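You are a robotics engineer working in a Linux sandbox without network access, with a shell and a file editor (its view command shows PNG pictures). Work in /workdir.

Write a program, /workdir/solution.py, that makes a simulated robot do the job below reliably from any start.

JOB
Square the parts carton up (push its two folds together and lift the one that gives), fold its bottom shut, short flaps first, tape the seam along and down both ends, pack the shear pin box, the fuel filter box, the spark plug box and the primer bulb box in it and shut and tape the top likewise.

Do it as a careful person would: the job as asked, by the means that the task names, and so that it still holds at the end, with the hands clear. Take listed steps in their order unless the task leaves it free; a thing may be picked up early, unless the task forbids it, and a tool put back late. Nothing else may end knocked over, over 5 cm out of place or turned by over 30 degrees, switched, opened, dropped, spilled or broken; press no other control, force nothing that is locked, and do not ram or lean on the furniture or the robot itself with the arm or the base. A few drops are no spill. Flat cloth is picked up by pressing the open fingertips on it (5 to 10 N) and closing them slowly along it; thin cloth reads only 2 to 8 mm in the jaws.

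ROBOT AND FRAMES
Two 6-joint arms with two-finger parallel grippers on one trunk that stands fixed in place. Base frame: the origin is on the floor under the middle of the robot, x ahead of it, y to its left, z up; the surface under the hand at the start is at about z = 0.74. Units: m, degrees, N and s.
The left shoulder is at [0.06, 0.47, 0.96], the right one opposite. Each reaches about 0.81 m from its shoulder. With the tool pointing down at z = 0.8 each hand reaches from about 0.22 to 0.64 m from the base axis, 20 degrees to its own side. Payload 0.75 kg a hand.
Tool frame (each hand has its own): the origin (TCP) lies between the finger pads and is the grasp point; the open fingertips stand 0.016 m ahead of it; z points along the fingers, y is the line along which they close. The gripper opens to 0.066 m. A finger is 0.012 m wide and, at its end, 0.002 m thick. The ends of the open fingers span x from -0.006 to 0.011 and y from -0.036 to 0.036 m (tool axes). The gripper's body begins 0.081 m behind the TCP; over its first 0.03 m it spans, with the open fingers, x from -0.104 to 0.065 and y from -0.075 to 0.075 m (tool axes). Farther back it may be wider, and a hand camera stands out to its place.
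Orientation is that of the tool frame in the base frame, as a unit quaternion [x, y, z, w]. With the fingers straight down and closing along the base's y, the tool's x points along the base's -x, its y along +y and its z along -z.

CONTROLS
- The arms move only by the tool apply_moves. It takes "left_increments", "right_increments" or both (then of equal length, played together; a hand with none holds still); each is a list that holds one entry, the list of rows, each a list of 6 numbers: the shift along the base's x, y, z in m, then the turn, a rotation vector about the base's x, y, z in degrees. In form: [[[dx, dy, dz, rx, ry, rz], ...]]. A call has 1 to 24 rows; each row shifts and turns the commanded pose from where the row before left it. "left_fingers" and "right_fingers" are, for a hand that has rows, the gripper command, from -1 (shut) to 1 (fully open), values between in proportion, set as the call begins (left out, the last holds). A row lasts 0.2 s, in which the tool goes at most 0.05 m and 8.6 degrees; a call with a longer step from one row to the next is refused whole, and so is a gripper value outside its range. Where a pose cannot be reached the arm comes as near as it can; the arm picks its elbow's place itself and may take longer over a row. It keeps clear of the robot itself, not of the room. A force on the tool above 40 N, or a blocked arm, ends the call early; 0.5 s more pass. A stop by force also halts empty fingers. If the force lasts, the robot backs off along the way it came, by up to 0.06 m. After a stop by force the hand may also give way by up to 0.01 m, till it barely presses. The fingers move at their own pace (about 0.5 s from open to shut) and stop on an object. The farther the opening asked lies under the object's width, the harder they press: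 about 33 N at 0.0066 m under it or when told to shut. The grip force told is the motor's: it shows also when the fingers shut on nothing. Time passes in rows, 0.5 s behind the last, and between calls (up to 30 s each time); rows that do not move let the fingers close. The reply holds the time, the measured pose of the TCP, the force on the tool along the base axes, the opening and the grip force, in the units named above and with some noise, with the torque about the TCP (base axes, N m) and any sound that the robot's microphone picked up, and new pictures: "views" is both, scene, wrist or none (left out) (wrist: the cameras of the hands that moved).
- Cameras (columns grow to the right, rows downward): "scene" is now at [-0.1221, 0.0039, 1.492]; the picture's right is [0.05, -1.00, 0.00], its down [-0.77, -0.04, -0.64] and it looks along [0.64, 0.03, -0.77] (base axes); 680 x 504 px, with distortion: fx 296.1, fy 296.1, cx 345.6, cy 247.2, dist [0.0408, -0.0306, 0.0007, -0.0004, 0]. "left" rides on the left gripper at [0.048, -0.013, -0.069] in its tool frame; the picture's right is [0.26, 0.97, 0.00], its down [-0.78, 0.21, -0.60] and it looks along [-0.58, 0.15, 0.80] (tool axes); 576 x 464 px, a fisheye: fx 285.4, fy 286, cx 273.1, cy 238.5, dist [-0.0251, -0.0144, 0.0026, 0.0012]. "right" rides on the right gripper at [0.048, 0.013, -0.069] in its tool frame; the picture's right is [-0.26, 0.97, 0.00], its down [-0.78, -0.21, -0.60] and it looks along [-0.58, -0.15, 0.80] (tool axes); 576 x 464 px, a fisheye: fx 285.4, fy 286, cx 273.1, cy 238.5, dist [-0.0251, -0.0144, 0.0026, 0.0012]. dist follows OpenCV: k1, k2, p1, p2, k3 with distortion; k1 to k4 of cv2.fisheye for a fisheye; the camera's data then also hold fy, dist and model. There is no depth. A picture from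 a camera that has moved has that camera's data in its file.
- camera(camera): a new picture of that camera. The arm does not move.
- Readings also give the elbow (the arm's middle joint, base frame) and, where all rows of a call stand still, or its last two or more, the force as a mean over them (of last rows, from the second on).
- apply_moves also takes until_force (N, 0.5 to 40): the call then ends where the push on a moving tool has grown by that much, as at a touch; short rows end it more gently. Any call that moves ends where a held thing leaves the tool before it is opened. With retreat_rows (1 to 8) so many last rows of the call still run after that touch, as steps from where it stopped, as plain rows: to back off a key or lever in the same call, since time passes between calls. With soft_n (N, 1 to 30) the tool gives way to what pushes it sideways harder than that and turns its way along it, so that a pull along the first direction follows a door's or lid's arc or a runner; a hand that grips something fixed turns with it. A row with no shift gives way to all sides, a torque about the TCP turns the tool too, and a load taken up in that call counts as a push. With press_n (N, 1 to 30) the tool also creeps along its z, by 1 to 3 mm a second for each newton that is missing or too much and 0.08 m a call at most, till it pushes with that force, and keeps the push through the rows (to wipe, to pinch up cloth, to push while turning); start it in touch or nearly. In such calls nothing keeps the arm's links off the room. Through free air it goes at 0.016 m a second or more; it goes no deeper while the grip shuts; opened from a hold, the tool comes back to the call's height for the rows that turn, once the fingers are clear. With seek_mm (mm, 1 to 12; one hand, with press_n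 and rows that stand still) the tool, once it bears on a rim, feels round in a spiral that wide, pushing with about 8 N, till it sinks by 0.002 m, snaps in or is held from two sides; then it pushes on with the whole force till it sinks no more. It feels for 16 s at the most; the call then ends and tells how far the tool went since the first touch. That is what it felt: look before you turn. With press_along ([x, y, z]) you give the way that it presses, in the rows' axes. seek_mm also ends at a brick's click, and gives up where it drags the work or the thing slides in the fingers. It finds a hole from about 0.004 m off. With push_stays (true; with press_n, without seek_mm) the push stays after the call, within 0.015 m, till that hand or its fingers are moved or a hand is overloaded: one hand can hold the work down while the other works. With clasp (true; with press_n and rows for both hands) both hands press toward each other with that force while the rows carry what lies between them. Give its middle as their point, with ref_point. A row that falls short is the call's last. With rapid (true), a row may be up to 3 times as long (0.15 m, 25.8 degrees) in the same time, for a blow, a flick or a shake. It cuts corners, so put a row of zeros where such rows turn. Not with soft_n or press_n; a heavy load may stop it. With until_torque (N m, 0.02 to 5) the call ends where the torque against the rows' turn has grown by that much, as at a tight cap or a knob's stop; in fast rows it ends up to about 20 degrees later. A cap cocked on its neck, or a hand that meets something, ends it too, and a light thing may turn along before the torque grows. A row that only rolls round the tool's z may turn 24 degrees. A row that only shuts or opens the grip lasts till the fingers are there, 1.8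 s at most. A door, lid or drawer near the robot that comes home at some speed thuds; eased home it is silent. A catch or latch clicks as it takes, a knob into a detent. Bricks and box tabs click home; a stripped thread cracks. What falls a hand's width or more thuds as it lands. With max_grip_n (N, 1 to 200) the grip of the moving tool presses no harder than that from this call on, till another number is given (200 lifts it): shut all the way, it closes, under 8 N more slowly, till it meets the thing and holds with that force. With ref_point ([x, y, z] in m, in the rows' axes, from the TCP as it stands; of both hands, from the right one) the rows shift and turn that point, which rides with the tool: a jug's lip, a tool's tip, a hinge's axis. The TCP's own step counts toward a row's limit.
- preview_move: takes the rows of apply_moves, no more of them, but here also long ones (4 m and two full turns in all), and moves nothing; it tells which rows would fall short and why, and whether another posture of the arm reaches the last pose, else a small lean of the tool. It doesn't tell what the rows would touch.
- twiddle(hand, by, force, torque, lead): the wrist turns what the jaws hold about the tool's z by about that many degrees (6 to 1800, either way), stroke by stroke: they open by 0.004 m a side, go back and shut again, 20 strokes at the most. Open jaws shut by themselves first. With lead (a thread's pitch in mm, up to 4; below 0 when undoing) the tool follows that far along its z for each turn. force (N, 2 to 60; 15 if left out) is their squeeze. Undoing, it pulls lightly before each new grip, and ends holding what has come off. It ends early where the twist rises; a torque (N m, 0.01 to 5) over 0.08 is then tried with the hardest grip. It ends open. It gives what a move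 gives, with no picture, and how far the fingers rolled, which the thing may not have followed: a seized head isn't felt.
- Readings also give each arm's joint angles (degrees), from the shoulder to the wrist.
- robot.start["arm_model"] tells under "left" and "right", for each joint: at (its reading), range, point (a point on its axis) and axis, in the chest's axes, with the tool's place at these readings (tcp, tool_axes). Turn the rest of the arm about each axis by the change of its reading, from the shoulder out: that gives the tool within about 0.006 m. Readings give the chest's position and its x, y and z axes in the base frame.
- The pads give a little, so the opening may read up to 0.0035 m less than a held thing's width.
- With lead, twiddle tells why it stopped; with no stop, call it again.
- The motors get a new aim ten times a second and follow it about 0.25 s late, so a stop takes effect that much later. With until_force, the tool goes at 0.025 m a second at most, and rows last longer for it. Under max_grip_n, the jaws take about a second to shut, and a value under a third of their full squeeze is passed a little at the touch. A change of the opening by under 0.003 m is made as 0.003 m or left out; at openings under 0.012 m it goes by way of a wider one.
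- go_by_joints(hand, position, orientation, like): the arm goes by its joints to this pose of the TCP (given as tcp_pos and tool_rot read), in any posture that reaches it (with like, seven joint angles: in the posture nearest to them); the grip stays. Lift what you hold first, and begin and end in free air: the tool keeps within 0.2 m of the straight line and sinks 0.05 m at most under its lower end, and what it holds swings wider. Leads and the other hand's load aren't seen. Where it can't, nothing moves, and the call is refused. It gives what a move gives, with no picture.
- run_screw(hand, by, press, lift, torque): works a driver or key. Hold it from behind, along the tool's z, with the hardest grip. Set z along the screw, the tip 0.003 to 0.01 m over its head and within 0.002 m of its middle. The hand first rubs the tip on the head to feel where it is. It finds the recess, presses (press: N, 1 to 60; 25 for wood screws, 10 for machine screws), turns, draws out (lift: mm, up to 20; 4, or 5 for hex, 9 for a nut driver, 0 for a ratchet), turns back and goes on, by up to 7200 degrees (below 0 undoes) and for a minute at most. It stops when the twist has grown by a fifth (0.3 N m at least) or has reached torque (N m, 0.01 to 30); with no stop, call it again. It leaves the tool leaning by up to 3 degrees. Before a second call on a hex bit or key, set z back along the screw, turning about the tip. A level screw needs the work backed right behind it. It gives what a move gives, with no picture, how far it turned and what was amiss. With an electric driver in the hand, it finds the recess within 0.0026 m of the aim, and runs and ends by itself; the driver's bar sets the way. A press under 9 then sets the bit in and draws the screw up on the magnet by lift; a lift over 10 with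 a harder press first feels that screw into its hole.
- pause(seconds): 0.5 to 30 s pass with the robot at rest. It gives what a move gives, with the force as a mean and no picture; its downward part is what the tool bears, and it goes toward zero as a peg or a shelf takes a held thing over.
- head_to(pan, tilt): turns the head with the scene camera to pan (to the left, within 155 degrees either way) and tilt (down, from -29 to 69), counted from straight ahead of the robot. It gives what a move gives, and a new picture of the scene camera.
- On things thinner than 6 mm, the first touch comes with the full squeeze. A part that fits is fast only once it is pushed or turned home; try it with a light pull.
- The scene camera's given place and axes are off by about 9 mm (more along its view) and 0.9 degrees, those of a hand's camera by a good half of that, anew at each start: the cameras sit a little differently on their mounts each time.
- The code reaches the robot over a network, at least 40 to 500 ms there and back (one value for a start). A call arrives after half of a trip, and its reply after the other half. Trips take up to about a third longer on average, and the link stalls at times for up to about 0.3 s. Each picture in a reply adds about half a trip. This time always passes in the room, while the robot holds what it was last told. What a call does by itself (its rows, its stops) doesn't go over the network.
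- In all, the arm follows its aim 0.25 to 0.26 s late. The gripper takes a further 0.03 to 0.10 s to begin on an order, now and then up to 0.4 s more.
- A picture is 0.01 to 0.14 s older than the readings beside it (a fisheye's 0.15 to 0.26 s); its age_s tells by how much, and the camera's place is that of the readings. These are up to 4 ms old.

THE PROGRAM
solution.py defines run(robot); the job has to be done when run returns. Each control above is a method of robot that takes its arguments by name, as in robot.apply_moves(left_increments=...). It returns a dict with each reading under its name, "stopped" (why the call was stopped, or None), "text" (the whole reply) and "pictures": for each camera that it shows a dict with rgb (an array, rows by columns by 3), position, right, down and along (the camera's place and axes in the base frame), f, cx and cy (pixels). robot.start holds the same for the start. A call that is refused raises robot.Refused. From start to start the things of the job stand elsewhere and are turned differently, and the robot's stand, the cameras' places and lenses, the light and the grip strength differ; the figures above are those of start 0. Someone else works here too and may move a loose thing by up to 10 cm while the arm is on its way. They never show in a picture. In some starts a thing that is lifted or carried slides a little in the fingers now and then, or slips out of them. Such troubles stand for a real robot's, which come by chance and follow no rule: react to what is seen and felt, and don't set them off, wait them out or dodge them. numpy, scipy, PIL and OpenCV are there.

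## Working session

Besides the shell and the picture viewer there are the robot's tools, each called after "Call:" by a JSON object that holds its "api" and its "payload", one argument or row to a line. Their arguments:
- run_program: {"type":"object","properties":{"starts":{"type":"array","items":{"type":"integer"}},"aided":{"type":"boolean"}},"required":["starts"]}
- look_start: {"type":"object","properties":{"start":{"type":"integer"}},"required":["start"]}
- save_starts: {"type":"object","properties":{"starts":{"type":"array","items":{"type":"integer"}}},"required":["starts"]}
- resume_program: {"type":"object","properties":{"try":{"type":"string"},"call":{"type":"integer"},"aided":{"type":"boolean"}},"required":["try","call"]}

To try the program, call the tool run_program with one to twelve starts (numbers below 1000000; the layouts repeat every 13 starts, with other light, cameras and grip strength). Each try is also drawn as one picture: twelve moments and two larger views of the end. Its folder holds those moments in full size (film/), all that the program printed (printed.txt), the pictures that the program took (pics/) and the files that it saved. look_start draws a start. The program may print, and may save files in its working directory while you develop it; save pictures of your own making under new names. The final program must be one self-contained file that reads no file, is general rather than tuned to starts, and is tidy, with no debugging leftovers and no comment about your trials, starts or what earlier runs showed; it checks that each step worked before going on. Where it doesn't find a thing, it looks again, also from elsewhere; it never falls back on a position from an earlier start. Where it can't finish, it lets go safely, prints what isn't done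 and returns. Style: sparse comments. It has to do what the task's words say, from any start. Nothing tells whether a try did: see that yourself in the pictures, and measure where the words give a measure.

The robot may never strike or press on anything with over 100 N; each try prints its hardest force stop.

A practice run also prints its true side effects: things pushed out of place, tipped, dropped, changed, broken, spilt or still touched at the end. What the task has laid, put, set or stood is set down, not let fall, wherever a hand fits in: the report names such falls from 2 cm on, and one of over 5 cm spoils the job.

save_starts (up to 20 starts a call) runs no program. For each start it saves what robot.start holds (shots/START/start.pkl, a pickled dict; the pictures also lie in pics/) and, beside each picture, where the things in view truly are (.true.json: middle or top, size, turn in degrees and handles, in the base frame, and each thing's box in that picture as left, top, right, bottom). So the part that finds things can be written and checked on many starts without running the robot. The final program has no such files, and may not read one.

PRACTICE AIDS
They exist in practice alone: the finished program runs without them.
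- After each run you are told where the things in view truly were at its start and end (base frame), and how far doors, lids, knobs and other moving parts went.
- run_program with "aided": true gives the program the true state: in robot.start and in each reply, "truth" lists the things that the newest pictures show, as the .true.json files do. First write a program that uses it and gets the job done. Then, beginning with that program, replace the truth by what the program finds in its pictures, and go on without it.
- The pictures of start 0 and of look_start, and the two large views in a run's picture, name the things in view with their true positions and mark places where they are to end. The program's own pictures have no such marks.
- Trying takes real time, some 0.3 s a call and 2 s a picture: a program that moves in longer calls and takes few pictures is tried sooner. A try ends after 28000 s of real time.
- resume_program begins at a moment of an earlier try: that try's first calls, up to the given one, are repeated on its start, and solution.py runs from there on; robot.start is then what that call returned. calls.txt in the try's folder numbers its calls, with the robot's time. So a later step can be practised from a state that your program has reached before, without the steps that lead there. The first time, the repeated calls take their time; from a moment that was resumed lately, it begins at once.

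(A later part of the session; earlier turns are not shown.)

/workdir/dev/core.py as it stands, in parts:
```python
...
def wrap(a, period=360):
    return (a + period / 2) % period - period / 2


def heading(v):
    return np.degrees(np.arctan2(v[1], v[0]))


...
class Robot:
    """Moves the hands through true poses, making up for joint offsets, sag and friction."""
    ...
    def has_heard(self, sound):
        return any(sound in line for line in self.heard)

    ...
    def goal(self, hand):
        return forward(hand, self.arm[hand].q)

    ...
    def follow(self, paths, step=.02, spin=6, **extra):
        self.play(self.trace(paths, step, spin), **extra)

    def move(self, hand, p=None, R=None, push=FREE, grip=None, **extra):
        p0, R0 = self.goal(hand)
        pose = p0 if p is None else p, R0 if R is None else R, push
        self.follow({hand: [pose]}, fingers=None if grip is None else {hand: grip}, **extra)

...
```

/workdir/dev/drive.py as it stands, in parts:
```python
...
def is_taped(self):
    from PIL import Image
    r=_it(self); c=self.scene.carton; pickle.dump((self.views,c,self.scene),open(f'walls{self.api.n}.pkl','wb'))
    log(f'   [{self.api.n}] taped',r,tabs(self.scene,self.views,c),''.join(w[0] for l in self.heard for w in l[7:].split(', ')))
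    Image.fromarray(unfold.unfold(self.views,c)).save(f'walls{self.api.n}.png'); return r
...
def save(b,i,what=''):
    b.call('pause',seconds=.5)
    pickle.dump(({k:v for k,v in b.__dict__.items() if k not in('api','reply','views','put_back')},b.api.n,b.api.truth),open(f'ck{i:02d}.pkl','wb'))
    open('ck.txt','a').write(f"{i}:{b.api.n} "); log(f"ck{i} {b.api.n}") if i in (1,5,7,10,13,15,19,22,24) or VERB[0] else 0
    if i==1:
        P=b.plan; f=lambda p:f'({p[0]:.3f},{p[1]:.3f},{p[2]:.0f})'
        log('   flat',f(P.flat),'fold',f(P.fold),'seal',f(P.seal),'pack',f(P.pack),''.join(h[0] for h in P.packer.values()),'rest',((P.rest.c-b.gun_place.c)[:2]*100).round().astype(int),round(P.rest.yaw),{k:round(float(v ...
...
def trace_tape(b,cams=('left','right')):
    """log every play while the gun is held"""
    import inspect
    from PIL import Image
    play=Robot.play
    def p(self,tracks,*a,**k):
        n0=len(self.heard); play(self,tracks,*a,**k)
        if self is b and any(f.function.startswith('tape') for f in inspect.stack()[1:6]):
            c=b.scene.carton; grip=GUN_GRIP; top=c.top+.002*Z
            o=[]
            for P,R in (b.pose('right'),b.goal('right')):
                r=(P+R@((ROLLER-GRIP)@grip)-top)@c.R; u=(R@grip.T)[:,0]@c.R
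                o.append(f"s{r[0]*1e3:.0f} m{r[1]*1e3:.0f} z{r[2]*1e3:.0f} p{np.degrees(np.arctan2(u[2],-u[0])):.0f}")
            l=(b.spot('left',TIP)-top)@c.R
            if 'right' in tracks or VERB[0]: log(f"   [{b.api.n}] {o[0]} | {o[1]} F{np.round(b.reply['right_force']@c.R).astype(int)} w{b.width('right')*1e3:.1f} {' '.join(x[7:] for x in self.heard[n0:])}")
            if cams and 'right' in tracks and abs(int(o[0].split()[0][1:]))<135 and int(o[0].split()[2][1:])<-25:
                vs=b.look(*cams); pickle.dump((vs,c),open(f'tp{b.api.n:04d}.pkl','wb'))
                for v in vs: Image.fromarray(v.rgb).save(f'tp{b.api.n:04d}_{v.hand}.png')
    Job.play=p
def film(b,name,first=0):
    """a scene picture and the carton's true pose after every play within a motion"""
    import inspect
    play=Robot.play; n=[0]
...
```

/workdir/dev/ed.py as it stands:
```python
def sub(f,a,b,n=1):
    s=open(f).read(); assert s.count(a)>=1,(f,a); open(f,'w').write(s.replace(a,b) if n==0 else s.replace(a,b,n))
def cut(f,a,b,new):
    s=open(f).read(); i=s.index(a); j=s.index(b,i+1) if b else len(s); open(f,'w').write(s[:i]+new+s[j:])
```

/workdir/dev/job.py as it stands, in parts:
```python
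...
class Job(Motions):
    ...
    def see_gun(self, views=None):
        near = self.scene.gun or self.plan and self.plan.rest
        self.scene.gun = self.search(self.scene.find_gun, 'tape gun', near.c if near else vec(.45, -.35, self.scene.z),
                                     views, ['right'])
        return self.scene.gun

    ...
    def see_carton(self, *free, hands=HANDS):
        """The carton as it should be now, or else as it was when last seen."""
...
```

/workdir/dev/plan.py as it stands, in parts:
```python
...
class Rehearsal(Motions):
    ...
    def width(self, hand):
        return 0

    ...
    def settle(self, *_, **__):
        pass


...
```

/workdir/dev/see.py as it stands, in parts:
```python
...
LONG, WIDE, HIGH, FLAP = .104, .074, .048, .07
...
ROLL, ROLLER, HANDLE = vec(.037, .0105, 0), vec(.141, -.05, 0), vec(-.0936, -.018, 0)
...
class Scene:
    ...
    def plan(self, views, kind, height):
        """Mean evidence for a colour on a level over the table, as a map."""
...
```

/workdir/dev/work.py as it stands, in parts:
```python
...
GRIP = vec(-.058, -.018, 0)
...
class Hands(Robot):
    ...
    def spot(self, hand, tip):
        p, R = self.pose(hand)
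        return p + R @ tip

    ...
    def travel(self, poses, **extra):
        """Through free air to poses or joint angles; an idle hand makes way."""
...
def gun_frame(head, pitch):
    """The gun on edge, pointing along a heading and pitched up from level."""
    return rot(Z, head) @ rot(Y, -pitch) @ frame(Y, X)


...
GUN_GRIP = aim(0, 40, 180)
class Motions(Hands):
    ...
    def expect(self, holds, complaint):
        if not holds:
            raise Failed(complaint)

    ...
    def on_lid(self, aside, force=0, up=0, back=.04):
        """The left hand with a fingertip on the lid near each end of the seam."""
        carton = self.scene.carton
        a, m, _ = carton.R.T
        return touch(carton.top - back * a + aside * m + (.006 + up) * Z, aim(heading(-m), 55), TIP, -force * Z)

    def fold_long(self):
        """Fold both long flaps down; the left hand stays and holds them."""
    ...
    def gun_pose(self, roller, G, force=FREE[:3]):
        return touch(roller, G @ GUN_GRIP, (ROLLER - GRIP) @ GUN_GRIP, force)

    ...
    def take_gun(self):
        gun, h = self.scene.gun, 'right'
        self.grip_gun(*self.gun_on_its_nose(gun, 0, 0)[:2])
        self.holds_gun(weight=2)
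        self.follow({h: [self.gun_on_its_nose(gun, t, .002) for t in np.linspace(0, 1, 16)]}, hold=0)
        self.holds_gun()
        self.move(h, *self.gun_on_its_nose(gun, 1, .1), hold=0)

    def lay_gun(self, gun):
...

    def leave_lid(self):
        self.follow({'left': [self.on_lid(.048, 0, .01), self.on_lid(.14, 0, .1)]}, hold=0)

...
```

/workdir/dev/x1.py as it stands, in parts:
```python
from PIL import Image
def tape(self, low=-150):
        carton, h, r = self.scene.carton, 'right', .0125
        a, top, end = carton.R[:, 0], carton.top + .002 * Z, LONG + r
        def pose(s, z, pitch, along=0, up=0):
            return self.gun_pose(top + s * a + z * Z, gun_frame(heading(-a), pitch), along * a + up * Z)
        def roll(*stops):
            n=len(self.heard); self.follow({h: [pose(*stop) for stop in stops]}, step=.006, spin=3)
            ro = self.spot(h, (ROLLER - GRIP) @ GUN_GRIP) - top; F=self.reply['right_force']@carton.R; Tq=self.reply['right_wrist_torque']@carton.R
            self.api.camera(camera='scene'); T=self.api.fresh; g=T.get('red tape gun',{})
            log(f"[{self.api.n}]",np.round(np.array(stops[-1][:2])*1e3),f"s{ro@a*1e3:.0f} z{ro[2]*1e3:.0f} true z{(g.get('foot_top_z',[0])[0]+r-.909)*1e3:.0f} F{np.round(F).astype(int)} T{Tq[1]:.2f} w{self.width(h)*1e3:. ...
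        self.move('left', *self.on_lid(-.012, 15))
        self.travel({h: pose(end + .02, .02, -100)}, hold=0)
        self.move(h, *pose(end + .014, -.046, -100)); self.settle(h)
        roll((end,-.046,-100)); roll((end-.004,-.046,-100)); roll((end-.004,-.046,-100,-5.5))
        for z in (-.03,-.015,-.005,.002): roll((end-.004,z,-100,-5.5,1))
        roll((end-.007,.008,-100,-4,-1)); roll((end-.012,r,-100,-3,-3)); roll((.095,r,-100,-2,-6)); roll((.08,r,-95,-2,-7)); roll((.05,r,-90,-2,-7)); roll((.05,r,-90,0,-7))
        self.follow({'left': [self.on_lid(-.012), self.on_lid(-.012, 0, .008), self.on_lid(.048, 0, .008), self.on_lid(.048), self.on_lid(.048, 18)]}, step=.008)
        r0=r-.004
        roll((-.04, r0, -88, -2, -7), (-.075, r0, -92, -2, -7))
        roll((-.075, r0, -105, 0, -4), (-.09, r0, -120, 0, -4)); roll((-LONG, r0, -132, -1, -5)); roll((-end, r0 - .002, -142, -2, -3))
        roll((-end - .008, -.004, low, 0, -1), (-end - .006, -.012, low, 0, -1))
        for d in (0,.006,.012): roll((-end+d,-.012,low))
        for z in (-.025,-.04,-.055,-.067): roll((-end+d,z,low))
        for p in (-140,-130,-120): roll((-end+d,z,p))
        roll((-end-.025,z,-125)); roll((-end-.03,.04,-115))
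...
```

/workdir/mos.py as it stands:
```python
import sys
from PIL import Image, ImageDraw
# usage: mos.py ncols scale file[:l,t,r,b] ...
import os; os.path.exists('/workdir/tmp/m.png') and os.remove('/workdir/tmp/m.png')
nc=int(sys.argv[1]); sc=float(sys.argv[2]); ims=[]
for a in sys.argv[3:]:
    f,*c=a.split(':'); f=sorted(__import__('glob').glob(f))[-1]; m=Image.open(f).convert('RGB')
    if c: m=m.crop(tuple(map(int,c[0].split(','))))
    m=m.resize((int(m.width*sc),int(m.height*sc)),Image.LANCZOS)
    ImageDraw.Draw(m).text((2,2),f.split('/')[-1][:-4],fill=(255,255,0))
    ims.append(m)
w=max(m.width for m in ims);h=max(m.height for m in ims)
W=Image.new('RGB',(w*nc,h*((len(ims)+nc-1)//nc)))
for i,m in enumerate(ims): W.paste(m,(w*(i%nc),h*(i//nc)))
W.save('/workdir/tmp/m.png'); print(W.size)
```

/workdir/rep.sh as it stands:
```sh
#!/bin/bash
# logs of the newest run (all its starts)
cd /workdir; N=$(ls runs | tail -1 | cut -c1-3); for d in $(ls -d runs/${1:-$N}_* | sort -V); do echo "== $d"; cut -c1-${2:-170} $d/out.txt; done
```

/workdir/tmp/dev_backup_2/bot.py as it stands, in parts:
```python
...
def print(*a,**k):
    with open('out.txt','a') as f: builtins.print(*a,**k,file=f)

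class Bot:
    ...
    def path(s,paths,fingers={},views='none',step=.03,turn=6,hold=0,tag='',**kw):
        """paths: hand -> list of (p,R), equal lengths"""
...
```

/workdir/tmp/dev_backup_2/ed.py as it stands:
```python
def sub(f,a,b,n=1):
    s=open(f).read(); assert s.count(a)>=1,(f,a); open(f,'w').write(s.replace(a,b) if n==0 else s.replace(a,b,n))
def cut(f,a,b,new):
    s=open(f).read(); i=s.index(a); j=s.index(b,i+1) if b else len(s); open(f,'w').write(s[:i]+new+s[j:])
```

Call:
{"api": "resume_program", "payload": {
  "try": "071_start1",
  "call": 282,
  "aided": true
}}

```text
start 1: the program ran to its end; ended at 736 s after 119 calls; force stops 0; side effects: none; picture: runs/076_start1/film.png
truly, at the start (base frame, m): shear pin box middle [0.346, -0.28, 0.752], turned 173.0 degrees; parts carton inside top [0.376, 0.022, 0.813], turned -88.0 degrees; fuel filter box middle [0.414, 0.189, 0.758], turned -82.0 degrees; spark plug box middle [0.344, 0.232, 0.753], turned -99.0 degrees; primer bulb box middle [0.454, -0.253, 0.756], turned -66.0 degrees; parts carton back bottom flap middle [0.339, -0.119, 0.751], turned to 0.0 degrees (shut 90.0, open 0.0); parts carton back wall middle [0.423, -0.116, 0.751], turned to 178.0 degrees (shut 90.0, open 0.0); parts carton left bottom flap middle [0.337, 0.051, 0.748], turned to 0.0 degrees (shut 90.0, open 0.0); parts carton front bottom flap middle [0.335, 0.021, 0.742], turned to 0.0 degrees (shut 90.0, open 0.0); parts carton back top flap middle [0.507, -0.113, 0.751], turned to 0.0 degrees (shut 90.0, open 0.0); parts carton left wall middle [0.417, 0.054, 0.748], turned to 2.0 degrees (shut 90.0, open 0.0); parts carton left top flap middle [0.497, 0.057, 0.748], turned to 0.0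 degrees (shut 90.0, open 0.0); parts carton front top flap middle [0.502, 0.027, 0.742], turned to 0.0 degrees (shut 90.0, open 0.0)
truly, at the end (base frame, m): parts carton middle [0.41, 0.063, 0.859], turned 166.0 degrees; shear pin box middle [0.365, -0.635, 0.752], turned 152.0 degrees; parts carton inside top [0.392, -0.006, 0.901], turned 166.0 degrees; fuel filter box middle [0.533, 0.308, 0.758], turned -19.0 degrees; spark plug box middle [0.356, 0.325, 0.753], turned 154.0 degrees; primer bulb box middle [0.562, -0.285, 0.756], turned -161.0 degrees; parts carton right bottom flap middle [0.324, 0.009, 0.901], turned to 93.3 degrees (shut 90.0, open 0.0); parts carton right wall middle [0.29, 0.02, 0.859], turned to 87.2 degrees (shut 90.0, open 0.0); parts carton front bottom flap middle [0.403, 0.038, 0.931], turned to 47.2 degrees (shut 90.0, open 0.0); parts carton back bottom flap middle [0.375, -0.047, 0.928], turned to 53.3 degrees (shut 90.0, open 0.0); parts carton right top flap middle [0.291, 0.02, 0.779], turned to 1.1 degrees (shut 90.0, open 0.0); parts carton back wall middle [0.368, -0.074, 0.859], turned to 92.8 degrees (shut 90.0, open 0.0); parts carton left bottom flap middle [0.453, -0.021, 0.899], turned to 96.7 degrees (shut 90.0, open 0.0); parts carton front top flap middle [0.409, 0.062, 0.775], turned to 1.9 degrees (shut 90.0, open 0.0); parts carton back top flap middle [0.368, -0.074, 0.775], turned to 0.2 degrees (shut 90.0, open 0.0); parts carton left wall middle [0.487, -0.031, 0.859], turned to 87.2 degrees (shut 90.0, open 0.0)
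truly, parts that move: parts carton back bottom flap turns from 90 (shut) to 0 (open) degrees: 0 at the start, -4.1 to 90.5 on the way, 53.3 at the end; parts carton back wall turns from 90 (shut) to 0 (open) degrees: 178 at the start, 87.4 to 178 on the way, 92.8 at the end; parts carton left bottom flap turns from 90 (shut) to 0 (open) degrees: 0 at the start, 0 to 96.7 on the way, 96.7 at the end; parts carton front bottom flap turns from 90 (shut) to 0 (open) degrees: 0 at the start, 0 to 90.5 on the way, 47.2 at the end; parts carton back top flap turns from 90 (shut) to 0 (open) degrees: 0 at the start, -2.7 to 1.9 on the way, 0.2 at the end; parts carton left wall turns from 90 (shut) to 0 (open) degrees: 2 at the start, 2 to 92.6 on the way, 87.2 at the end; parts carton left top flap turns from 90 (shut) to 0 (open) degrees: 0 at the start, -1.3 to 0 on the way, -1.3 at the end; parts carton front top flap turns from 90 (shut) to 0 (open) degrees: 0 at the start, -0.1 to 10.5 on the way, 1.9 at the end
```

```bash
cd /workdir; ./rep.sh
```

```text
== runs/076_start1
   [297] fit sta (409,-93,-8.6) a90 s61 l90 r90 d(-5,-0,5.4) q0.96 | a93 s97/93 l84/90
ck90 312
[320] [116. -46.] s117 z-46 true z-43 F[ 8  5 -2] T0.34 w21.7 0.405
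[322] [112. -46.] s117 z-47 true z-44 F[10  7 -2] T0.08 w21.7 0.405
[324] [112. -46.] s109 z-47 true z-45 F[ 9  3 -4] T-0.70 w22.0 0.405 rip
[326] [112. -30.] s107 z-31 true z-29 F[ 4 -1 -8] T-0.74 w22.0 0.405 rip
[328] [112. -15.] s105 z-16 true z-14 F[ 4 -1 -7] T-0.80 w22.0 0.404 rip
[330] [112.  -5.] s104 z-4 true z-3 F[ 7  2 -3] T-0.27 w22.0 0.404
[332] [112.   2.] s97 z5 true z6 F[-3 -4 -8] T-0.36 w22.0 0.404
[334] [109.   8.] s98 z8 true z9 F[ 0 -1 -6] T-0.01 w22.0 0.404
[336] [104.  12.] s98 z8 true z10 F[9 5 1] T0.12 w22.0 0.404
[338] [95. 12.] s98 z5 true z7 F[10  5  2] T-0.47 w22.0 0.404
[340] [80. 12.] s89 z6 true z7 F[ 5  1 -1] T-0.83 w22.7 0.404
[342] [50. 12.] s69 z7 true z5 F[10  4 -1] T-1.29 w24.5 0.399
[344] [50. 12.] s68 z7 true z5 F[-1 -2 -8] T-1.09 w24.5 0.398
  !! call 346 heard: snap
[348] [-75.   8.] s-81 z13 true z10 F[ 2 -1  4] T0.53 w21.7 0.389 snap
[350] [-90.   8.] s-86 z14 true z5 F[2 2 0] T0.01 w21.7 0.389
[352] [-104.    8.] s-101 z12 true z5 F[1 1 1] T-0.38 w21.7 0.389
[354] [-116.    7.] s-116 z12 true z5 F[ 2 -1  0] T-0.13 w21.7 0.389
[356] [-122.  -12.] s-114 z8 true z6 F[-2  1  1] T-0.65 w22.0 0.389
[358] [-116.  -12.] s-107 z7 true z6 F[-3  4  1] T-0.48 w22.0 0.389
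[360] [-110.  -12.] s-100 z7 true z6 F[-3  2  0] T-0.61 w22.0 0.389
[362] [-104.  -12.] s-94 z7 true z6 F[-1  1  0] T-0.46 w22.0 0.389
[364] [-104.  -25.] s-92 z1 true z7 F[0 0 3] T-0.80 w22.4 0.389
[366] [-104.  -40.] s-90 z-9 true z8 F[-1  2  4] T-1.12 w23.4 0.389
[368] [-104.  -55.] s-91 z-21 true z7 F[-3  4  6] T-1.27 w25.2 0.389
[370] [-104.  -67.] s-91 z-34 true z3 F[2 3 3] T-1.40 w26.6 0.389
[372] [-104.  -67.] s-93 z-31 true z2 F[-7 -2  8] T-1.21 w26.9 0.389
[374] [-104.  -67.] s-91 z-28 true z0 F[-7 -3 10] T-1.47 w27.3 0.389
[376] [-104.  -67.] s-94 z-24 true z-1 F[-8 -1 15] T-1.12 w28.0 0.389
[378] [-142.  -67.] s-138 z-63 true z-83 F[ 0  1 -4] T0.31 w23.4 0.388
[380] [-146.   40.] s-143 z38 true z24 F[ 0  1 -6] T0.23 w23.1 0.388
   [393] fit sta (392,-3,-15.5) a90 s61 l77 r89 d(-18,90,-7.0) q0.94 | a87 s97/93 l47/53
   [400] taped False ################.. .................. 0.60 rrrs
ck13 401
```

```bash
cd /workdir; cut -c1-150 runs/073_start1/out.txt; sed -n 344,349p runs/076_start1/calls.txt
```

```text
   [296] fit sta (409,-95,-9.0) a90 s61 l90 r90 d(-5,-2,4.9) q0.96 | a92 s98/93 l86/91
   [312] s136 m-3 z18 p-100 | s137 m0 z20 p-100 F[-13  -9 -11] w21.7 
   [313] s132 m-2 z-54 p-100 | s130 m0 z-46 p-100 F[ 5  3 -4] w21.7 
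   [314] s131 m-1 z-48 p-100 | s130 m0 z-46 p-100 F[-3 -1 -8] w21.7 
   [315] s130 m-1 z-46 p-100 | s130 m0 z-46 p-100 F[ 3  2 -5] w21.7 
   [316] s112 m0 z-46 p-99 | s116 m-0 z-46 p-100 F[11  3 -3] w22.0 rip
   [317] s95 m3 z37 p-98 | s107 m0 z35 p-100 F[ 2  0 -6] w21.7 rip
   [318] s72 m1 z13 p-99 | s81 m-0 z16 p-100 F[-1  0 -4] w21.7 
  !! call 319 heard: snap, rip
   [319] s37 m-4 z9 p-89 | s45 m-0 z13 p-90 F[-7 -4 -7] w21.7 snap, rip
   [320] s42 m-1 z8 p-89 | s45 m-0 z9 p-90 F[0 1 0] w21.7 rip
   [323] s-87 m-1 z8 p-91 | s-80 m0 z9 p-92 F[5 5 7] w21.7 rip, rip, rip
   [326] s-124 m-2 z-12 p-150 | s-127 m0 z-12 p-150 F[-2  1 -5] w21.7 rip, rip
   [327] s-112 m-5 z-9 p-151 | s-121 m0 z-12 p-150 F[-5  3 -6] w22.0 
   [328] s-105 m-4 z-8 p-151 | s-112 m0 z-12 p-150 F[-6  2 -6] w22.7 
   [329] s-101 m-2 z-10 p-150 | s-105 m-0 z-12 p-150 F[-7  5 -4] w23.4 
   [330] s-99 m-1 z-10 p-150 | s-101 m-0 z-12 p-150 F[-8  3 -4] w23.8 
   [331] s-97 m-2 z-37 p-150 | s-99 m-0 z-39 p-150 F[-3  1 -3] w24.1 
   [332] s-97 m-2 z-64 p-150 | s-99 m0 z-67 p-150 F[-3  0 -3] w24.1 
   [333] s-106 m10 z-53 p-120 | s-99 m0 z-67 p-120 F[-11  -4   1] w24.1 
   [335] s-123 m-0 z35 p-115 | s-124 m0 z36 p-115 F[-1  1 -4] w24.1 
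  !! call 336 heard: snap
   [348] fit sta (415,-88,-11.1) a90 s61 l89 r91 d(6,7,-2.1) q0.95 | a92 s97/93 l90/90
   [355] taped True #######........... #.########........ 0.99 rrsrrrrrrrs
ck13 356
344 627.9 s camera
345 633.3 s apply_moves
346 638.8 s apply_moves
347 639.7 s apply_moves
348 639.9 s camera
349 645.1 s apply_moves
```

View /workdir/runs/076_start1/film.png

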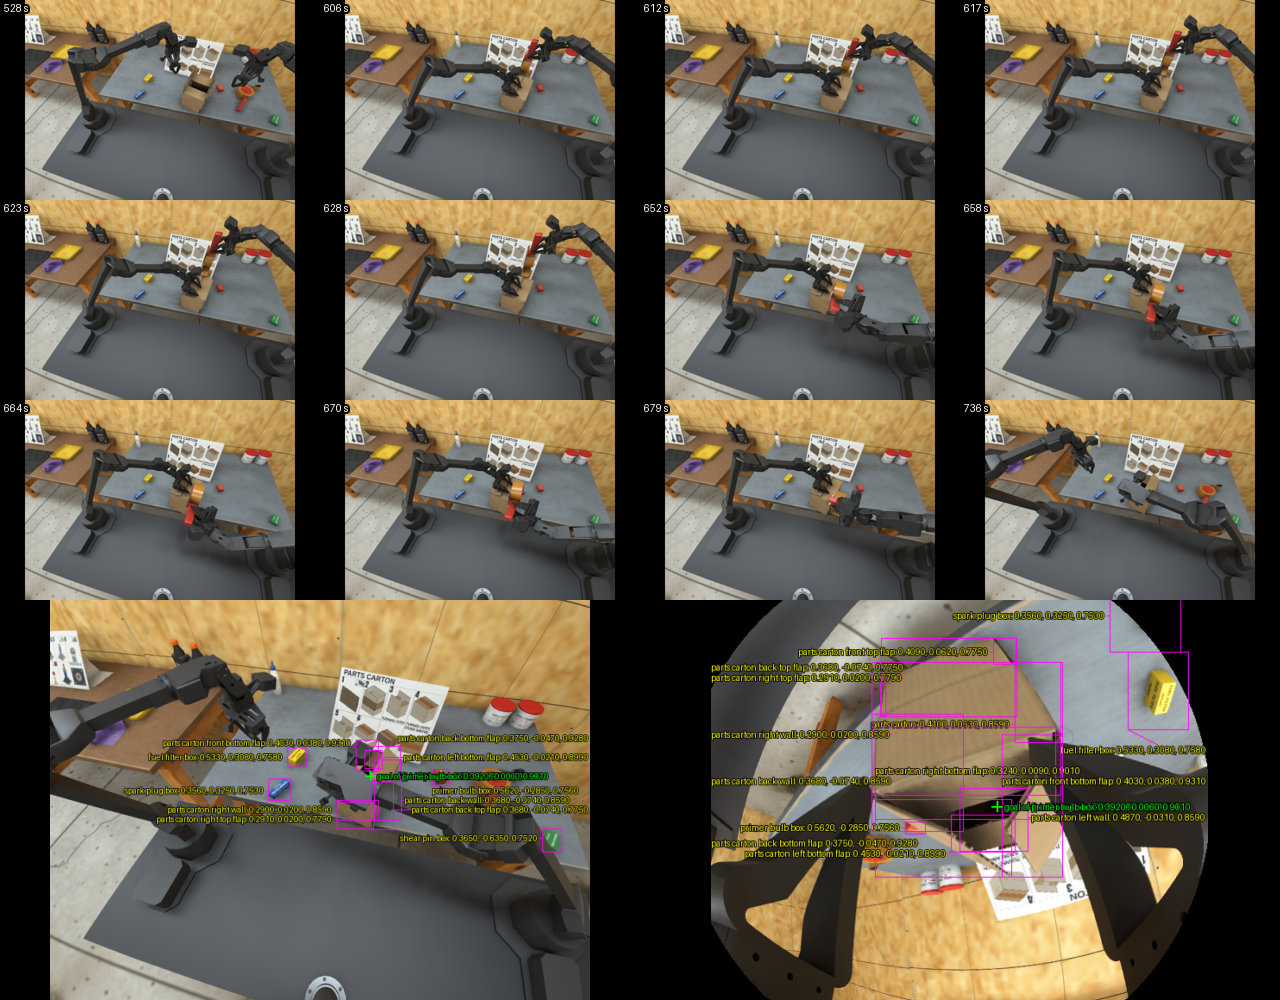

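```bash
cd /workdir
python3 - <<'E'
import sys; sys.path.insert(0,'dev')
from ed import *
cut('dev/work.py','    def tape(self','    def leave_lid','''    def tape(self, low=-150, start=-.046, depth=-.058):
        """Roll the tape up the far wall, along the seam and down the near wall, feeling for each face, and cut it."""
        carton, h, r = self.scene.carton, 'right', .0125
        a, top, end = carton.R[:, 0], carton.top + .002 * Z, LONG + r
        lid = 0

        def pose(s, z, pitch, along=0, up=0):
            return self.gun_pose(top + s * a + (z + lid) * Z, gun_frame(heading(-a), pitch), along * a + up * Z)

        def roll(*stops):
            """Returns the roller's height."""
            self.follow({h: [pose(*stop) for stop in stops]}, step=.006, spin=3)
            self.expect(self.width(h) > .016, 'the tape gun has left the hand')
            return (self.spot(h, (ROLLER - GRIP) @ GUN_GRIP) - top)[2]

        def meet_wall(s, z, pitch, way):
            """Inward till the tape takes or the gun begins to pry the jaws open."""
            self.heard, narrowest = [], self.width(h)
            for s in s + way * np.arange(0, .029, .004):
                roll((s, z, pitch, 2.5 * way))
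                narrowest = min(narrowest, self.width(h))
                if self.has_heard('rip') and way < 0 or self.width(h) > narrowest + .0005:
                    break
            return s

        self.move('left', *self.on_lid(-.012, 15))
        self.travel({h: pose(end + .02, .02, -100)}, hold=0)
        self.move(h, *pose(end + .014, start, -100))
        self.settle(h)
        s = meet_wall(end, start, -100, -1) - .002
        roll((s, start + .006, -100, -3, 1.5), (s, .004, -100, -3, 1.5), (.101, .026, -100, -2, 1), (.097, .022, -100, -1))
        for _ in range(3):
            lid = roll((.095, r, -100, 0, -7)) - r
        lid = roll((.085, r, -98, -2, -7), (.05, r, -90, -2, -7)) - r
        roll((.05, r, -90, 0, -7))
        self.expect(self.has_heard('rip'), 'the tape does not take')
        self.follow({'left': [self.on_lid(-.012), self.on_lid(-.012, 0, .008), self.on_lid(.048, 0, .008),
                              self.on_lid(.048), self.on_lid(.048, 18)]}, step=.008)
        lid = roll((-.04, r, -88, -2, -7), (-.075, r, -92, -2, -7)) - r
        roll((-.075, r, -105, 0, -5), (-.09, r, -120, 0, -5), (-LONG, r, -132, -1, -5), (-end, r - .002, -142, -2, -3))
        for s in -end - vec(.008, .016, .024):
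            if roll((s, 0, low, 0, -1), (s, -.016, low, 0, -1)) < lid - .008:
                break
        s = meet_wall(s + .008, -.016, low, 1)
        roll((s + .003, -.022, low, 3, -1), (s + .01, depth, low, 3, -1))
        self.heard = []
        for pitch in range(-138, -113, 6):
            if not self.has_heard('snap'):
                roll((s + .008, depth, pitch, 3))
        roll((s - .012, depth, -130), (s - .035, depth, -125), (s - .035, .04, -115))

''')
open('dev/x1.py','w').write('''
import inspect
def trace(b):
    play=Robot.play
    def p(self,tracks,*a,**k):
        n0=len(self.heard); play(self,tracks,*a,**k)
        if self is b and 'right' in tracks and any(f.function=='roll' for f in inspect.stack(0)[1:6]):
            c=b.scene.carton; top=c.top+.002*Z; o=[]
            for P,R in (b.goal('right'),b.pose('right')):
                r=(P+R@((ROLLER-GRIP)@GUN_GRIP)-top)@c.R; u=(R@GUN_GRIP.T)[:,0]@c.R
                o.append(f"s{r[0]*1e3:.0f} z{r[2]*1e3:.0f} p{wrap(np.degrees(np.arctan2(u[2],-u[0]))+90)-90:.0f}")
            log(f"[{b.api.n}] {o[0]} | {o[1]} m{r[1]*1e3:.0f} F{np.round(b.reply['right_force']@c.R).astype(int)} T{(b.reply['right_wrist_torque']@c.R)[1]:.2f} w{b.width('right')*1e3:.1f} {' '.join(x[7:] for x in self.heard[n0:])}")
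    Job.play=p
trace(b)
def seal(s):
    if not len(s.held['right']):
        s.fold_long(); s.see_carton(hands=['right']); s.see_gun(); s.take_gun(); save(s,90); log('ck90',s.api.n)
    s.tape(); s.lay_gun(s.plan.rest); s.leave_lid(); s.is_taped()
Job.seal=seal
''')
E
echo '{"snap":0,"run":"076","ck":90,"step":12,"stop":13,"pre":"exec(open(\"/workdir/dev/x1.py\").read())"}' > dev/cfg.json
```

```text
(no output)
```

Call:
{"api": "resume_program", "payload": {
  "try": "076_start1",
  "call": 312,
  "aided": true
}}

```text
start 1: the program ran to its end; ended at 604 s after 8 calls; force stops 0; side effects: parcel back bottom is still touched; parcel front bottom is still touched; picture: runs/077_start1/film.png
truly, at the start (base frame, m): shear pin box middle [0.346, -0.28, 0.752], turned 173.0 degrees; parts carton inside top [0.376, 0.022, 0.813], turned -88.0 degrees; fuel filter box middle [0.414, 0.189, 0.758], turned -82.0 degrees; spark plug box middle [0.344, 0.232, 0.753], turned -99.0 degrees; primer bulb box middle [0.454, -0.253, 0.756], turned -66.0 degrees; parts carton back bottom flap middle [0.339, -0.119, 0.751], turned to 0.0 degrees (shut 90.0, open 0.0); parts carton back wall middle [0.423, -0.116, 0.751], turned to 178.0 degrees (shut 90.0, open 0.0); parts carton left bottom flap middle [0.337, 0.051, 0.748], turned to 0.0 degrees (shut 90.0, open 0.0); parts carton front bottom flap middle [0.335, 0.021, 0.742], turned to 0.0 degrees (shut 90.0, open 0.0); parts carton back top flap middle [0.507, -0.113, 0.751], turned to 0.0 degrees (shut 90.0, open 0.0); parts carton left wall middle [0.417, 0.054, 0.748], turned to 2.0 degrees (shut 90.0, open 0.0); parts carton left top flap middle [0.497, 0.057, 0.748], turned to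 0.0 degrees (shut 90.0, open 0.0); parts carton front top flap middle [0.502, 0.027, 0.742], turned to 0.0 degrees (shut 90.0, open 0.0)
truly, at the end (base frame, m): parts carton middle [0.422, -0.019, 0.859], turned 167.0 degrees; shear pin box middle [0.365, -0.635, 0.752], turned 152.0 degrees; parts carton inside top [0.405, -0.089, 0.901], turned 167.0 degrees; fuel filter box middle [0.533, 0.308, 0.758], turned -19.0 degrees; spark plug box middle [0.356, 0.325, 0.753], turned 154.0 degrees; primer bulb box middle [0.562, -0.285, 0.756], turned -161.0 degrees; parts carton right bottom flap middle [0.344, -0.073, 0.901], turned to 93.3 degrees (shut 90.0, open 0.0); parts carton back bottom flap middle [0.402, -0.125, 0.907], turned to 89.8 degrees (shut 90.0, open 0.0); parts carton front bottom flap middle [0.413, -0.053, 0.912], turned to 81.7 degrees (shut 90.0, open 0.0); parts carton right wall middle [0.309, -0.066, 0.859], turned to 92.2 degrees (shut 90.0, open 0.0); parts carton back wall middle [0.394, -0.16, 0.859], turned to 87.8 degrees (shut 90.0, open 0.0); parts carton left bottom flap middle [0.472, -0.106, 0.899], turned to 96.7 degrees (shut 90.0, open 0.0); parts carton left wall middle [0.507, -0.113, 0.859], turned to 92.2 degrees (shut 90.0, open 0.0); parts carton right top flap middle [0.309, -0.066, 0.779], turned to 1.1 degrees (shut 90.0, open 0.0); parts carton back top flap middle [0.394, -0.16, 0.775], turned to -0.9 degrees (shut 90.0, open 0.0); parts carton front top flap middle [0.421, -0.02, 0.775], turned to 2.1 degrees (shut 90.0, open 0.0)
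truly, parts that move: parts carton back bottom flap turns from 90 (shut) to 0 (open) degrees: 0 at the start, -4.1 to 90.5 on the way, 89.8 at the end; parts carton back wall turns from 90 (shut) to 0 (open) degrees: 178 at the start, 87.4 to 178 on the way, 87.8 at the end; parts carton left bottom flap turns from 90 (shut) to 0 (open) degrees: 0 at the start, 0 to 96.7 on the way, 96.7 at the end; parts carton front bottom flap turns from 90 (shut) to 0 (open) degrees: 0 at the start, 0 to 90.5 on the way, 81.7 at the end; parts carton back top flap turns from 90 (shut) to 0 (open) degrees: 0 at the start, -0.9 to 1.9 on the way, -0.9 at the end; parts carton left wall turns from 90 (shut) to 0 (open) degrees: 2 at the start, 2 to 92.6 on the way, 92.2 at the end; parts carton left top flap turns from 90 (shut) to 0 (open) degrees: 0 at the start, 0 to 0 on the way, 0 at the end; parts carton front top flap turns from 90 (shut) to 0 (open) degrees: 0 at the start, -0.1 to 2.1 on the way, 2.1 at the end
```

```bash
cd /workdir; ./rep.sh
```

```text
== runs/077_start1
[319] s116 z-46 p-100 | s223 z-78 p-130 m-89 F[-6 -5 -4] T-0.21 w0.0 
FAILED shutting and taping the bottom | the tape gun has left the hand | expect:168 < roll:488 < meet_wall:495 < tape:505 < seal:18 < go:73
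[320] at l [362 -89 925] e[-8 -3  3] F[ 4 -5  4] w66 | r [ 529 -130  992] e[  8 -20 -73] F[-6 -4 -4] w0
```

```bash
cd /workdir; sed -n 296,322p runs/077_start1/calls.txt | tr '\n' ';'; echo; sed -n 296,322p runs/076_start1/calls.txt | tr '\n' ';'; ls runs/077_start1 runs/077_start1/film; python3 -c "
from PIL import Image
im=Image.open('runs/077_start1/film.png'); print(im.size); im.crop((0,0,1280,200)).save('tmp/a.png'); im.crop((0,600,1280,1000)).save('tmp/b.png')"
```

```text
296 562.0 s pause;297 562.1 s camera;298 565.9 s apply_moves;299 567.1 s pause;300 567.3 s camera;301 573.1 s apply_moves;302 574.2 s apply_moves;303 575.9 s apply_moves;304 577.1 s pause;305 577.3 s camera;306 579.0 s apply_moves;307 580.9 s apply_moves;308 582.6 s apply_moves;309 585.9 s apply_moves;310 588.0 s apply_moves;311 589.6 s apply_moves;312 590.8 s pause;313 592.1 s apply_moves;314 595.6 s apply_moves;315 597.5 s apply_moves;316 599.2 s apply_moves;317 600.7 s apply_moves;318 602.2 s apply_moves;319 603.9 s apply_moves;320 604.1 s camera;
296 562.0 s pause;297 562.1 s camera;298 565.9 s apply_moves;299 567.1 s pause;300 567.3 s camera;301 573.1 s apply_moves;302 574.2 s apply_moves;303 575.9 s apply_moves;304 577.1 s pause;305 577.3 s camera;306 579.0 s apply_moves;307 580.9 s apply_moves;308 582.6 s apply_moves;309 588.1 s apply_moves;310 590.2 s apply_moves;311 591.9 s apply_moves;312 593.1 s pause;313 594.4 s apply_moves;314 597.7 s apply_moves;315 599.8 s apply_moves;316 601.3 s apply_moves;317 602.8 s apply_moves;318 604.3 s apply_moves;319 606.0 s apply_moves;320 606.1 s camera;321 607.5 s apply_moves;322 607.7 s camera;runs/077_start1:
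calls.txt
film
film.png
out.txt
pics
printed.txt
s0320_fail_scene.png
solution.py

runs/077_start1/film:
00_528s.png
01_528s.png
02_558s.png
03_558s.png
04_558s.png
05_588s.png
06_588s.png
07_604s.png
08_604s.png
09_604s.png
10_604s.png
11_604s.png
(1280, 1000)
```

View /workdir/runs/077_start1/film.png

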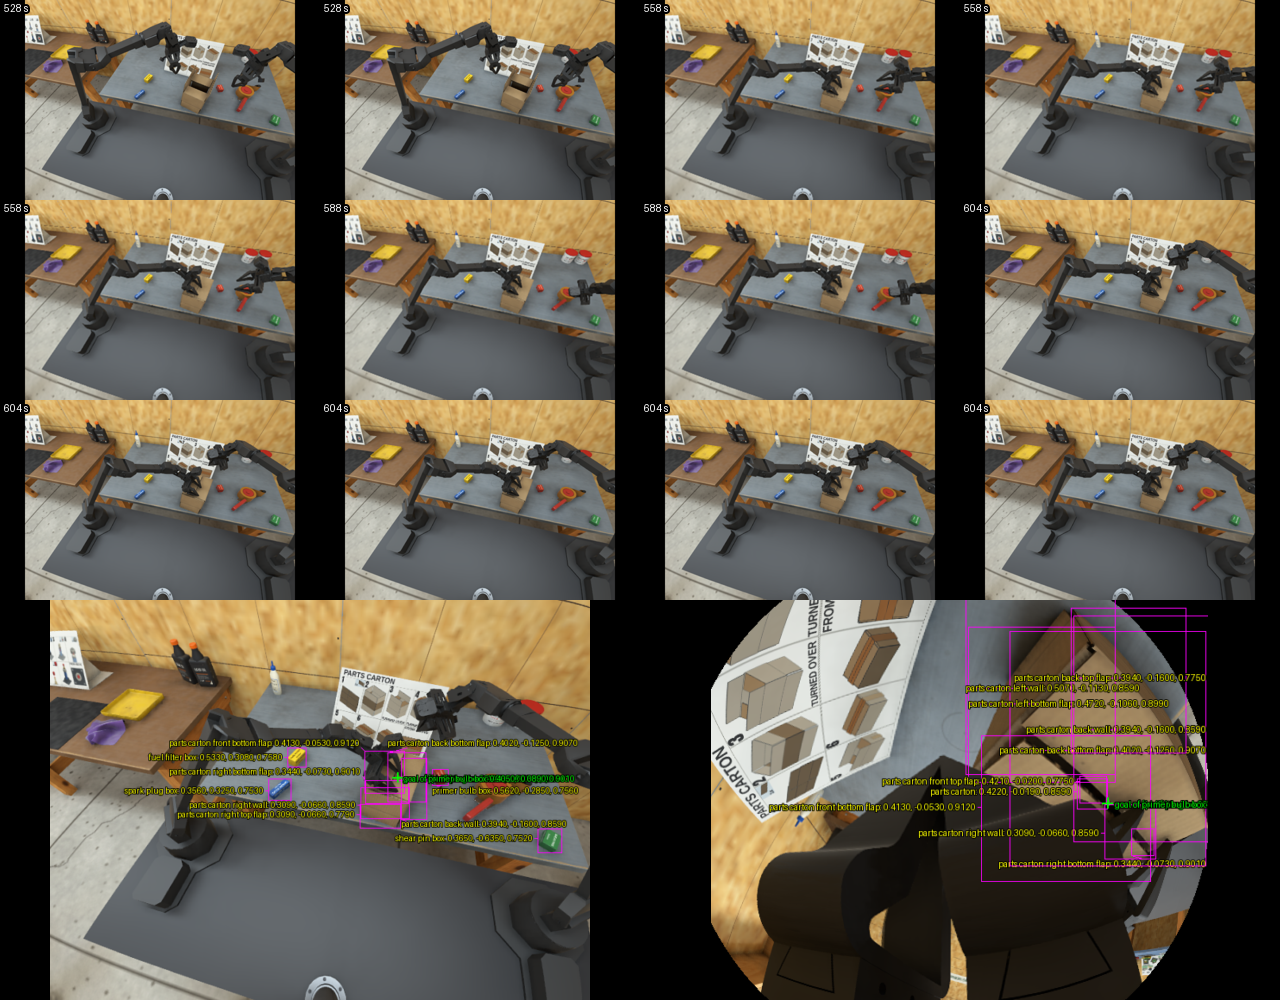

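```bash
cd /workdir; cp solution.py tmp/stub.py; cat > solution.py <<'E'
def run(robot):
    open('out.txt','w').write(robot.start['text'])
    from PIL import Image
    for c in ('scene','right'):
        r=robot.camera(camera=c); Image.fromarray(r['pictures'][c]['rgb']).save(c+'.png')
    open('out.txt','a').write(str([t for t in r['truth'] if 'gun' in t['name']]))
E
```

```text
(no output)
```

Call:
{"api": "resume_program", "payload": {
  "try": "076_start1",
  "call": 309,
  "aided": true
}}

```text
start 1: the program ran to its end; ended at 589 s after 2 calls; force stops 0; side effects: parcel back bottom is still touched; parcel gun is still touched; parcel front bottom is still touched; picture: runs/078_start1/film.png
truly, at the start (base frame, m): shear pin box middle [0.346, -0.28, 0.752], turned 173.0 degrees; parts carton inside top [0.376, 0.022, 0.813], turned -88.0 degrees; fuel filter box middle [0.414, 0.189, 0.758], turned -82.0 degrees; spark plug box middle [0.344, 0.232, 0.753], turned -99.0 degrees; primer bulb box middle [0.454, -0.253, 0.756], turned -66.0 degrees; parts carton back bottom flap middle [0.339, -0.119, 0.751], turned to 0.0 degrees (shut 90.0, open 0.0); parts carton back wall middle [0.423, -0.116, 0.751], turned to 178.0 degrees (shut 90.0, open 0.0); parts carton left bottom flap middle [0.337, 0.051, 0.748], turned to 0.0 degrees (shut 90.0, open 0.0); parts carton front bottom flap middle [0.335, 0.021, 0.742], turned to 0.0 degrees (shut 90.0, open 0.0); parts carton back top flap middle [0.507, -0.113, 0.751], turned to 0.0 degrees (shut 90.0, open 0.0); parts carton left wall middle [0.417, 0.054, 0.748], turned to 2.0 degrees (shut 90.0, open 0.0); parts carton left top flap middle [0.497, 0.057, 0.748], turned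 to 0.0 degrees (shut 90.0, open 0.0); parts carton front top flap middle [0.502, 0.027, 0.742], turned to 0.0 degrees (shut 90.0, open 0.0)
truly, at the end (base frame, m): parts carton middle [0.423, -0.023, 0.859], turned 166.0 degrees; shear pin box middle [0.365, -0.635, 0.752], turned 152.0 degrees; parts carton inside top [0.405, -0.092, 0.901], turned 166.0 degrees; fuel filter box middle [0.533, 0.308, 0.758], turned -19.0 degrees; spark plug box middle [0.356, 0.325, 0.753], turned 154.0 degrees; primer bulb box middle [0.562, -0.285, 0.756], turned -161.0 degrees; parts carton right bottom flap middle [0.344, -0.075, 0.901], turned to 93.3 degrees (shut 90.0, open 0.0); parts carton back bottom flap middle [0.402, -0.129, 0.907], turned to 90.5 degrees (shut 90.0, open 0.0); parts carton front bottom flap middle [0.414, -0.057, 0.911], turned to 83.7 degrees (shut 90.0, open 0.0); red tape gun middle [0.492, -0.469, 0.899], turned -52.0 degrees; parts carton right wall middle [0.309, -0.068, 0.859], turned to 92.6 degrees (shut 90.0, open 0.0); parts carton back wall middle [0.393, -0.163, 0.859], turned to 87.4 degrees (shut 90.0, open 0.0); parts carton left bottom flap middle [0.472, -0.111, 0.899], turned to 96.7 degrees (shut 90.0, open 0.0); parts carton right top flap middle [0.31, -0.068, 0.779], turned to 1.2 degrees (shut 90.0, open 0.0); parts carton back top flap middle [0.393, -0.163, 0.775], turned to 0.6 degrees (shut 90.0, open 0.0); parts carton front top flap middle [0.422, -0.024, 0.775], turned to 1.2 degrees (shut 90.0, open 0.0)
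truly, parts that move: parts carton back bottom flap turns from 90 (shut) to 0 (open) degrees: 0 at the start, -4.1 to 90.5 on the way, 90.5 at the end; parts carton back wall turns from 90 (shut) to 0 (open) degrees: 178 at the start, 87.4 to 178 on the way, 87.4 at the end; parts carton left bottom flap turns from 90 (shut) to 0 (open) degrees: 0 at the start, 0 to 96.7 on the way, 96.7 at the end; parts carton front bottom flap turns from 90 (shut) to 0 (open) degrees: 0 at the start, 0 to 90.5 on the way, 83.7 at the end; parts carton back top flap turns from 90 (shut) to 0 (open) degrees: 0 at the start, 0 to 1.9 on the way, 0.6 at the end; parts carton left wall turns from 90 (shut) to 0 (open) degrees: 2 at the start, 2 to 92.6 on the way, 92.6 at the end; parts carton left top flap turns from 90 (shut) to 0 (open) degrees: 0 at the start, 0 to 0 on the way, 0 at the end; parts carton front top flap turns from 90 (shut) to 0 (open) degrees: 0 at the start, -0.1 to 1.5 on the way, 1.2 at the end
```

```bash
cd /workdir; cp tmp/stub.py solution.py; ./rep.sh "" 400 | grep -v '^left'; python3 mos.py 2 1 runs/078_start1/scene.png runs/078_start1/right.png
```

```text
== runs/078_start1
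t: 588.1
right_tcp_pos: [0.4571, -0.4411, 0.9369]
right_tool_rot: [-0.663, 0.682, 0.008, 0.308]
right_force: [4.8, 1.2, -8.0]
right_wrist_torque: [-0.06, 0.06, -0.07]
right_gripper_width: 0.0217
right_gripper_force: 24.8
right_joint angles: [-9.9, 1.2, 0.0, 121.0, 43.5, 44.5, -126.5]
right_elbow: [0.1251, -0.481, 1.2591]
right joints allow a turn about the tool's z of: [300.0, -40.0]
chest position: [-0.0002, -0.0002, 0.96]
chest axes: [[1.0, 0.0, 0.0001], [0.0, 1.0, 0.0], [-0.0001, 0.0, 1.0]]
head pan, tilt: [14.0, 54.5][{'name': 'red tape gun', 'centre': [0.492, -0.469, 0.899], 'size': [0.307, 0.125, 0.058], 'yaw': -52.0, 'tilt': 71, 'foot_top_z': [0.734, 1.065], 'handles': [[0.447, -0.428, 0.971]]}]
(1360, 504)
```

View /workdir/tmp/m.png

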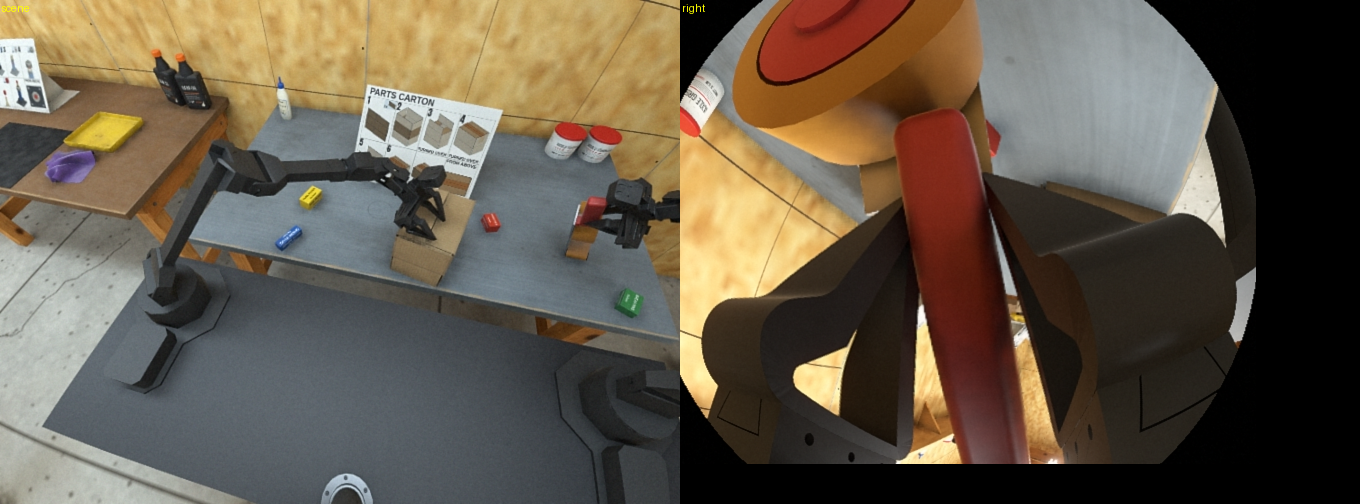

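```bash
cd /workdir; sed -n 305,316p runs/075_start1/calls.txt | tr '\n' ';'; echo; sed -n 305,316p runs/074_start1/calls.txt | tr '\n' ';'; echo; ls runs/075_start1/film; python3 mos.py 3 1 runs/077_start1/film/04_558s.png:380,120,680,340 runs/077_start1/film/05_588s.png:380,120,680,340 runs/077_start1/film/11_604s.png:380,120,680,340 runs/075_start1/film/0[2-7]*.png:380,120,680,340 2>&1 | tail -1; cat mos.py
```

```text
305 577.6 s camera;306 579.3 s apply_moves;307 580.8 s apply_moves;308 582.3 s apply_moves;309 584.2 s apply_moves;310 585.9 s apply_moves;311 588.4 s apply_moves;312 590.6 s apply_moves;313 592.3 s apply_moves;314 593.5 s pause;315 594.8 s apply_moves;316 598.2 s apply_moves;
305 577.6 s camera;306 579.3 s apply_moves;307 580.8 s apply_moves;308 582.3 s apply_moves;309 584.2 s apply_moves;310 585.9 s apply_moves;311 591.4 s apply_moves;312 593.5 s apply_moves;313 595.3 s apply_moves;314 596.5 s pause;315 598.0 s apply_moves;316 603.7 s apply_moves;
00_528s.png
01_607s.png
02_612s.png
03_618s.png
04_623s.png
05_628s.png
06_652s.png
07_658s.png
08_664s.png
09_669s.png
10_678s.png
11_699s.png
(900, 440)
import sys
from PIL import Image, ImageDraw
# usage: mos.py ncols scale file[:l,t,r,b] ...
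import os; os.path.exists('/workdir/tmp/m.png') and os.remove('/workdir/tmp/m.png')
nc=int(sys.argv[1]); sc=float(sys.argv[2]); ims=[]
for a in sys.argv[3:]:
    f,*c=a.split(':'); f=sorted(__import__('glob').glob(f))[-1]; m=Image.open(f).convert('RGB')
    if c: m=m.crop(tuple(map(int,c[0].split(','))))
    m=m.resize((int(m.width*sc),int(m.height*sc)),Image.LANCZOS)
    ImageDraw.Draw(m).text((2,2),f.split('/')[-1][:-4],fill=(255,255,0))
    ims.append(m)
w=max(m.width for m in ims);h=max(m.height for m in ims)
W=Image.new('RGB',(w*nc,h*((len(ims)+nc-1)//nc)))
for i,m in enumerate(ims): W.paste(m,(w*(i%nc),h*(i//nc)))
W.save('/workdir/tmp/m.png'); print(W.size)
```

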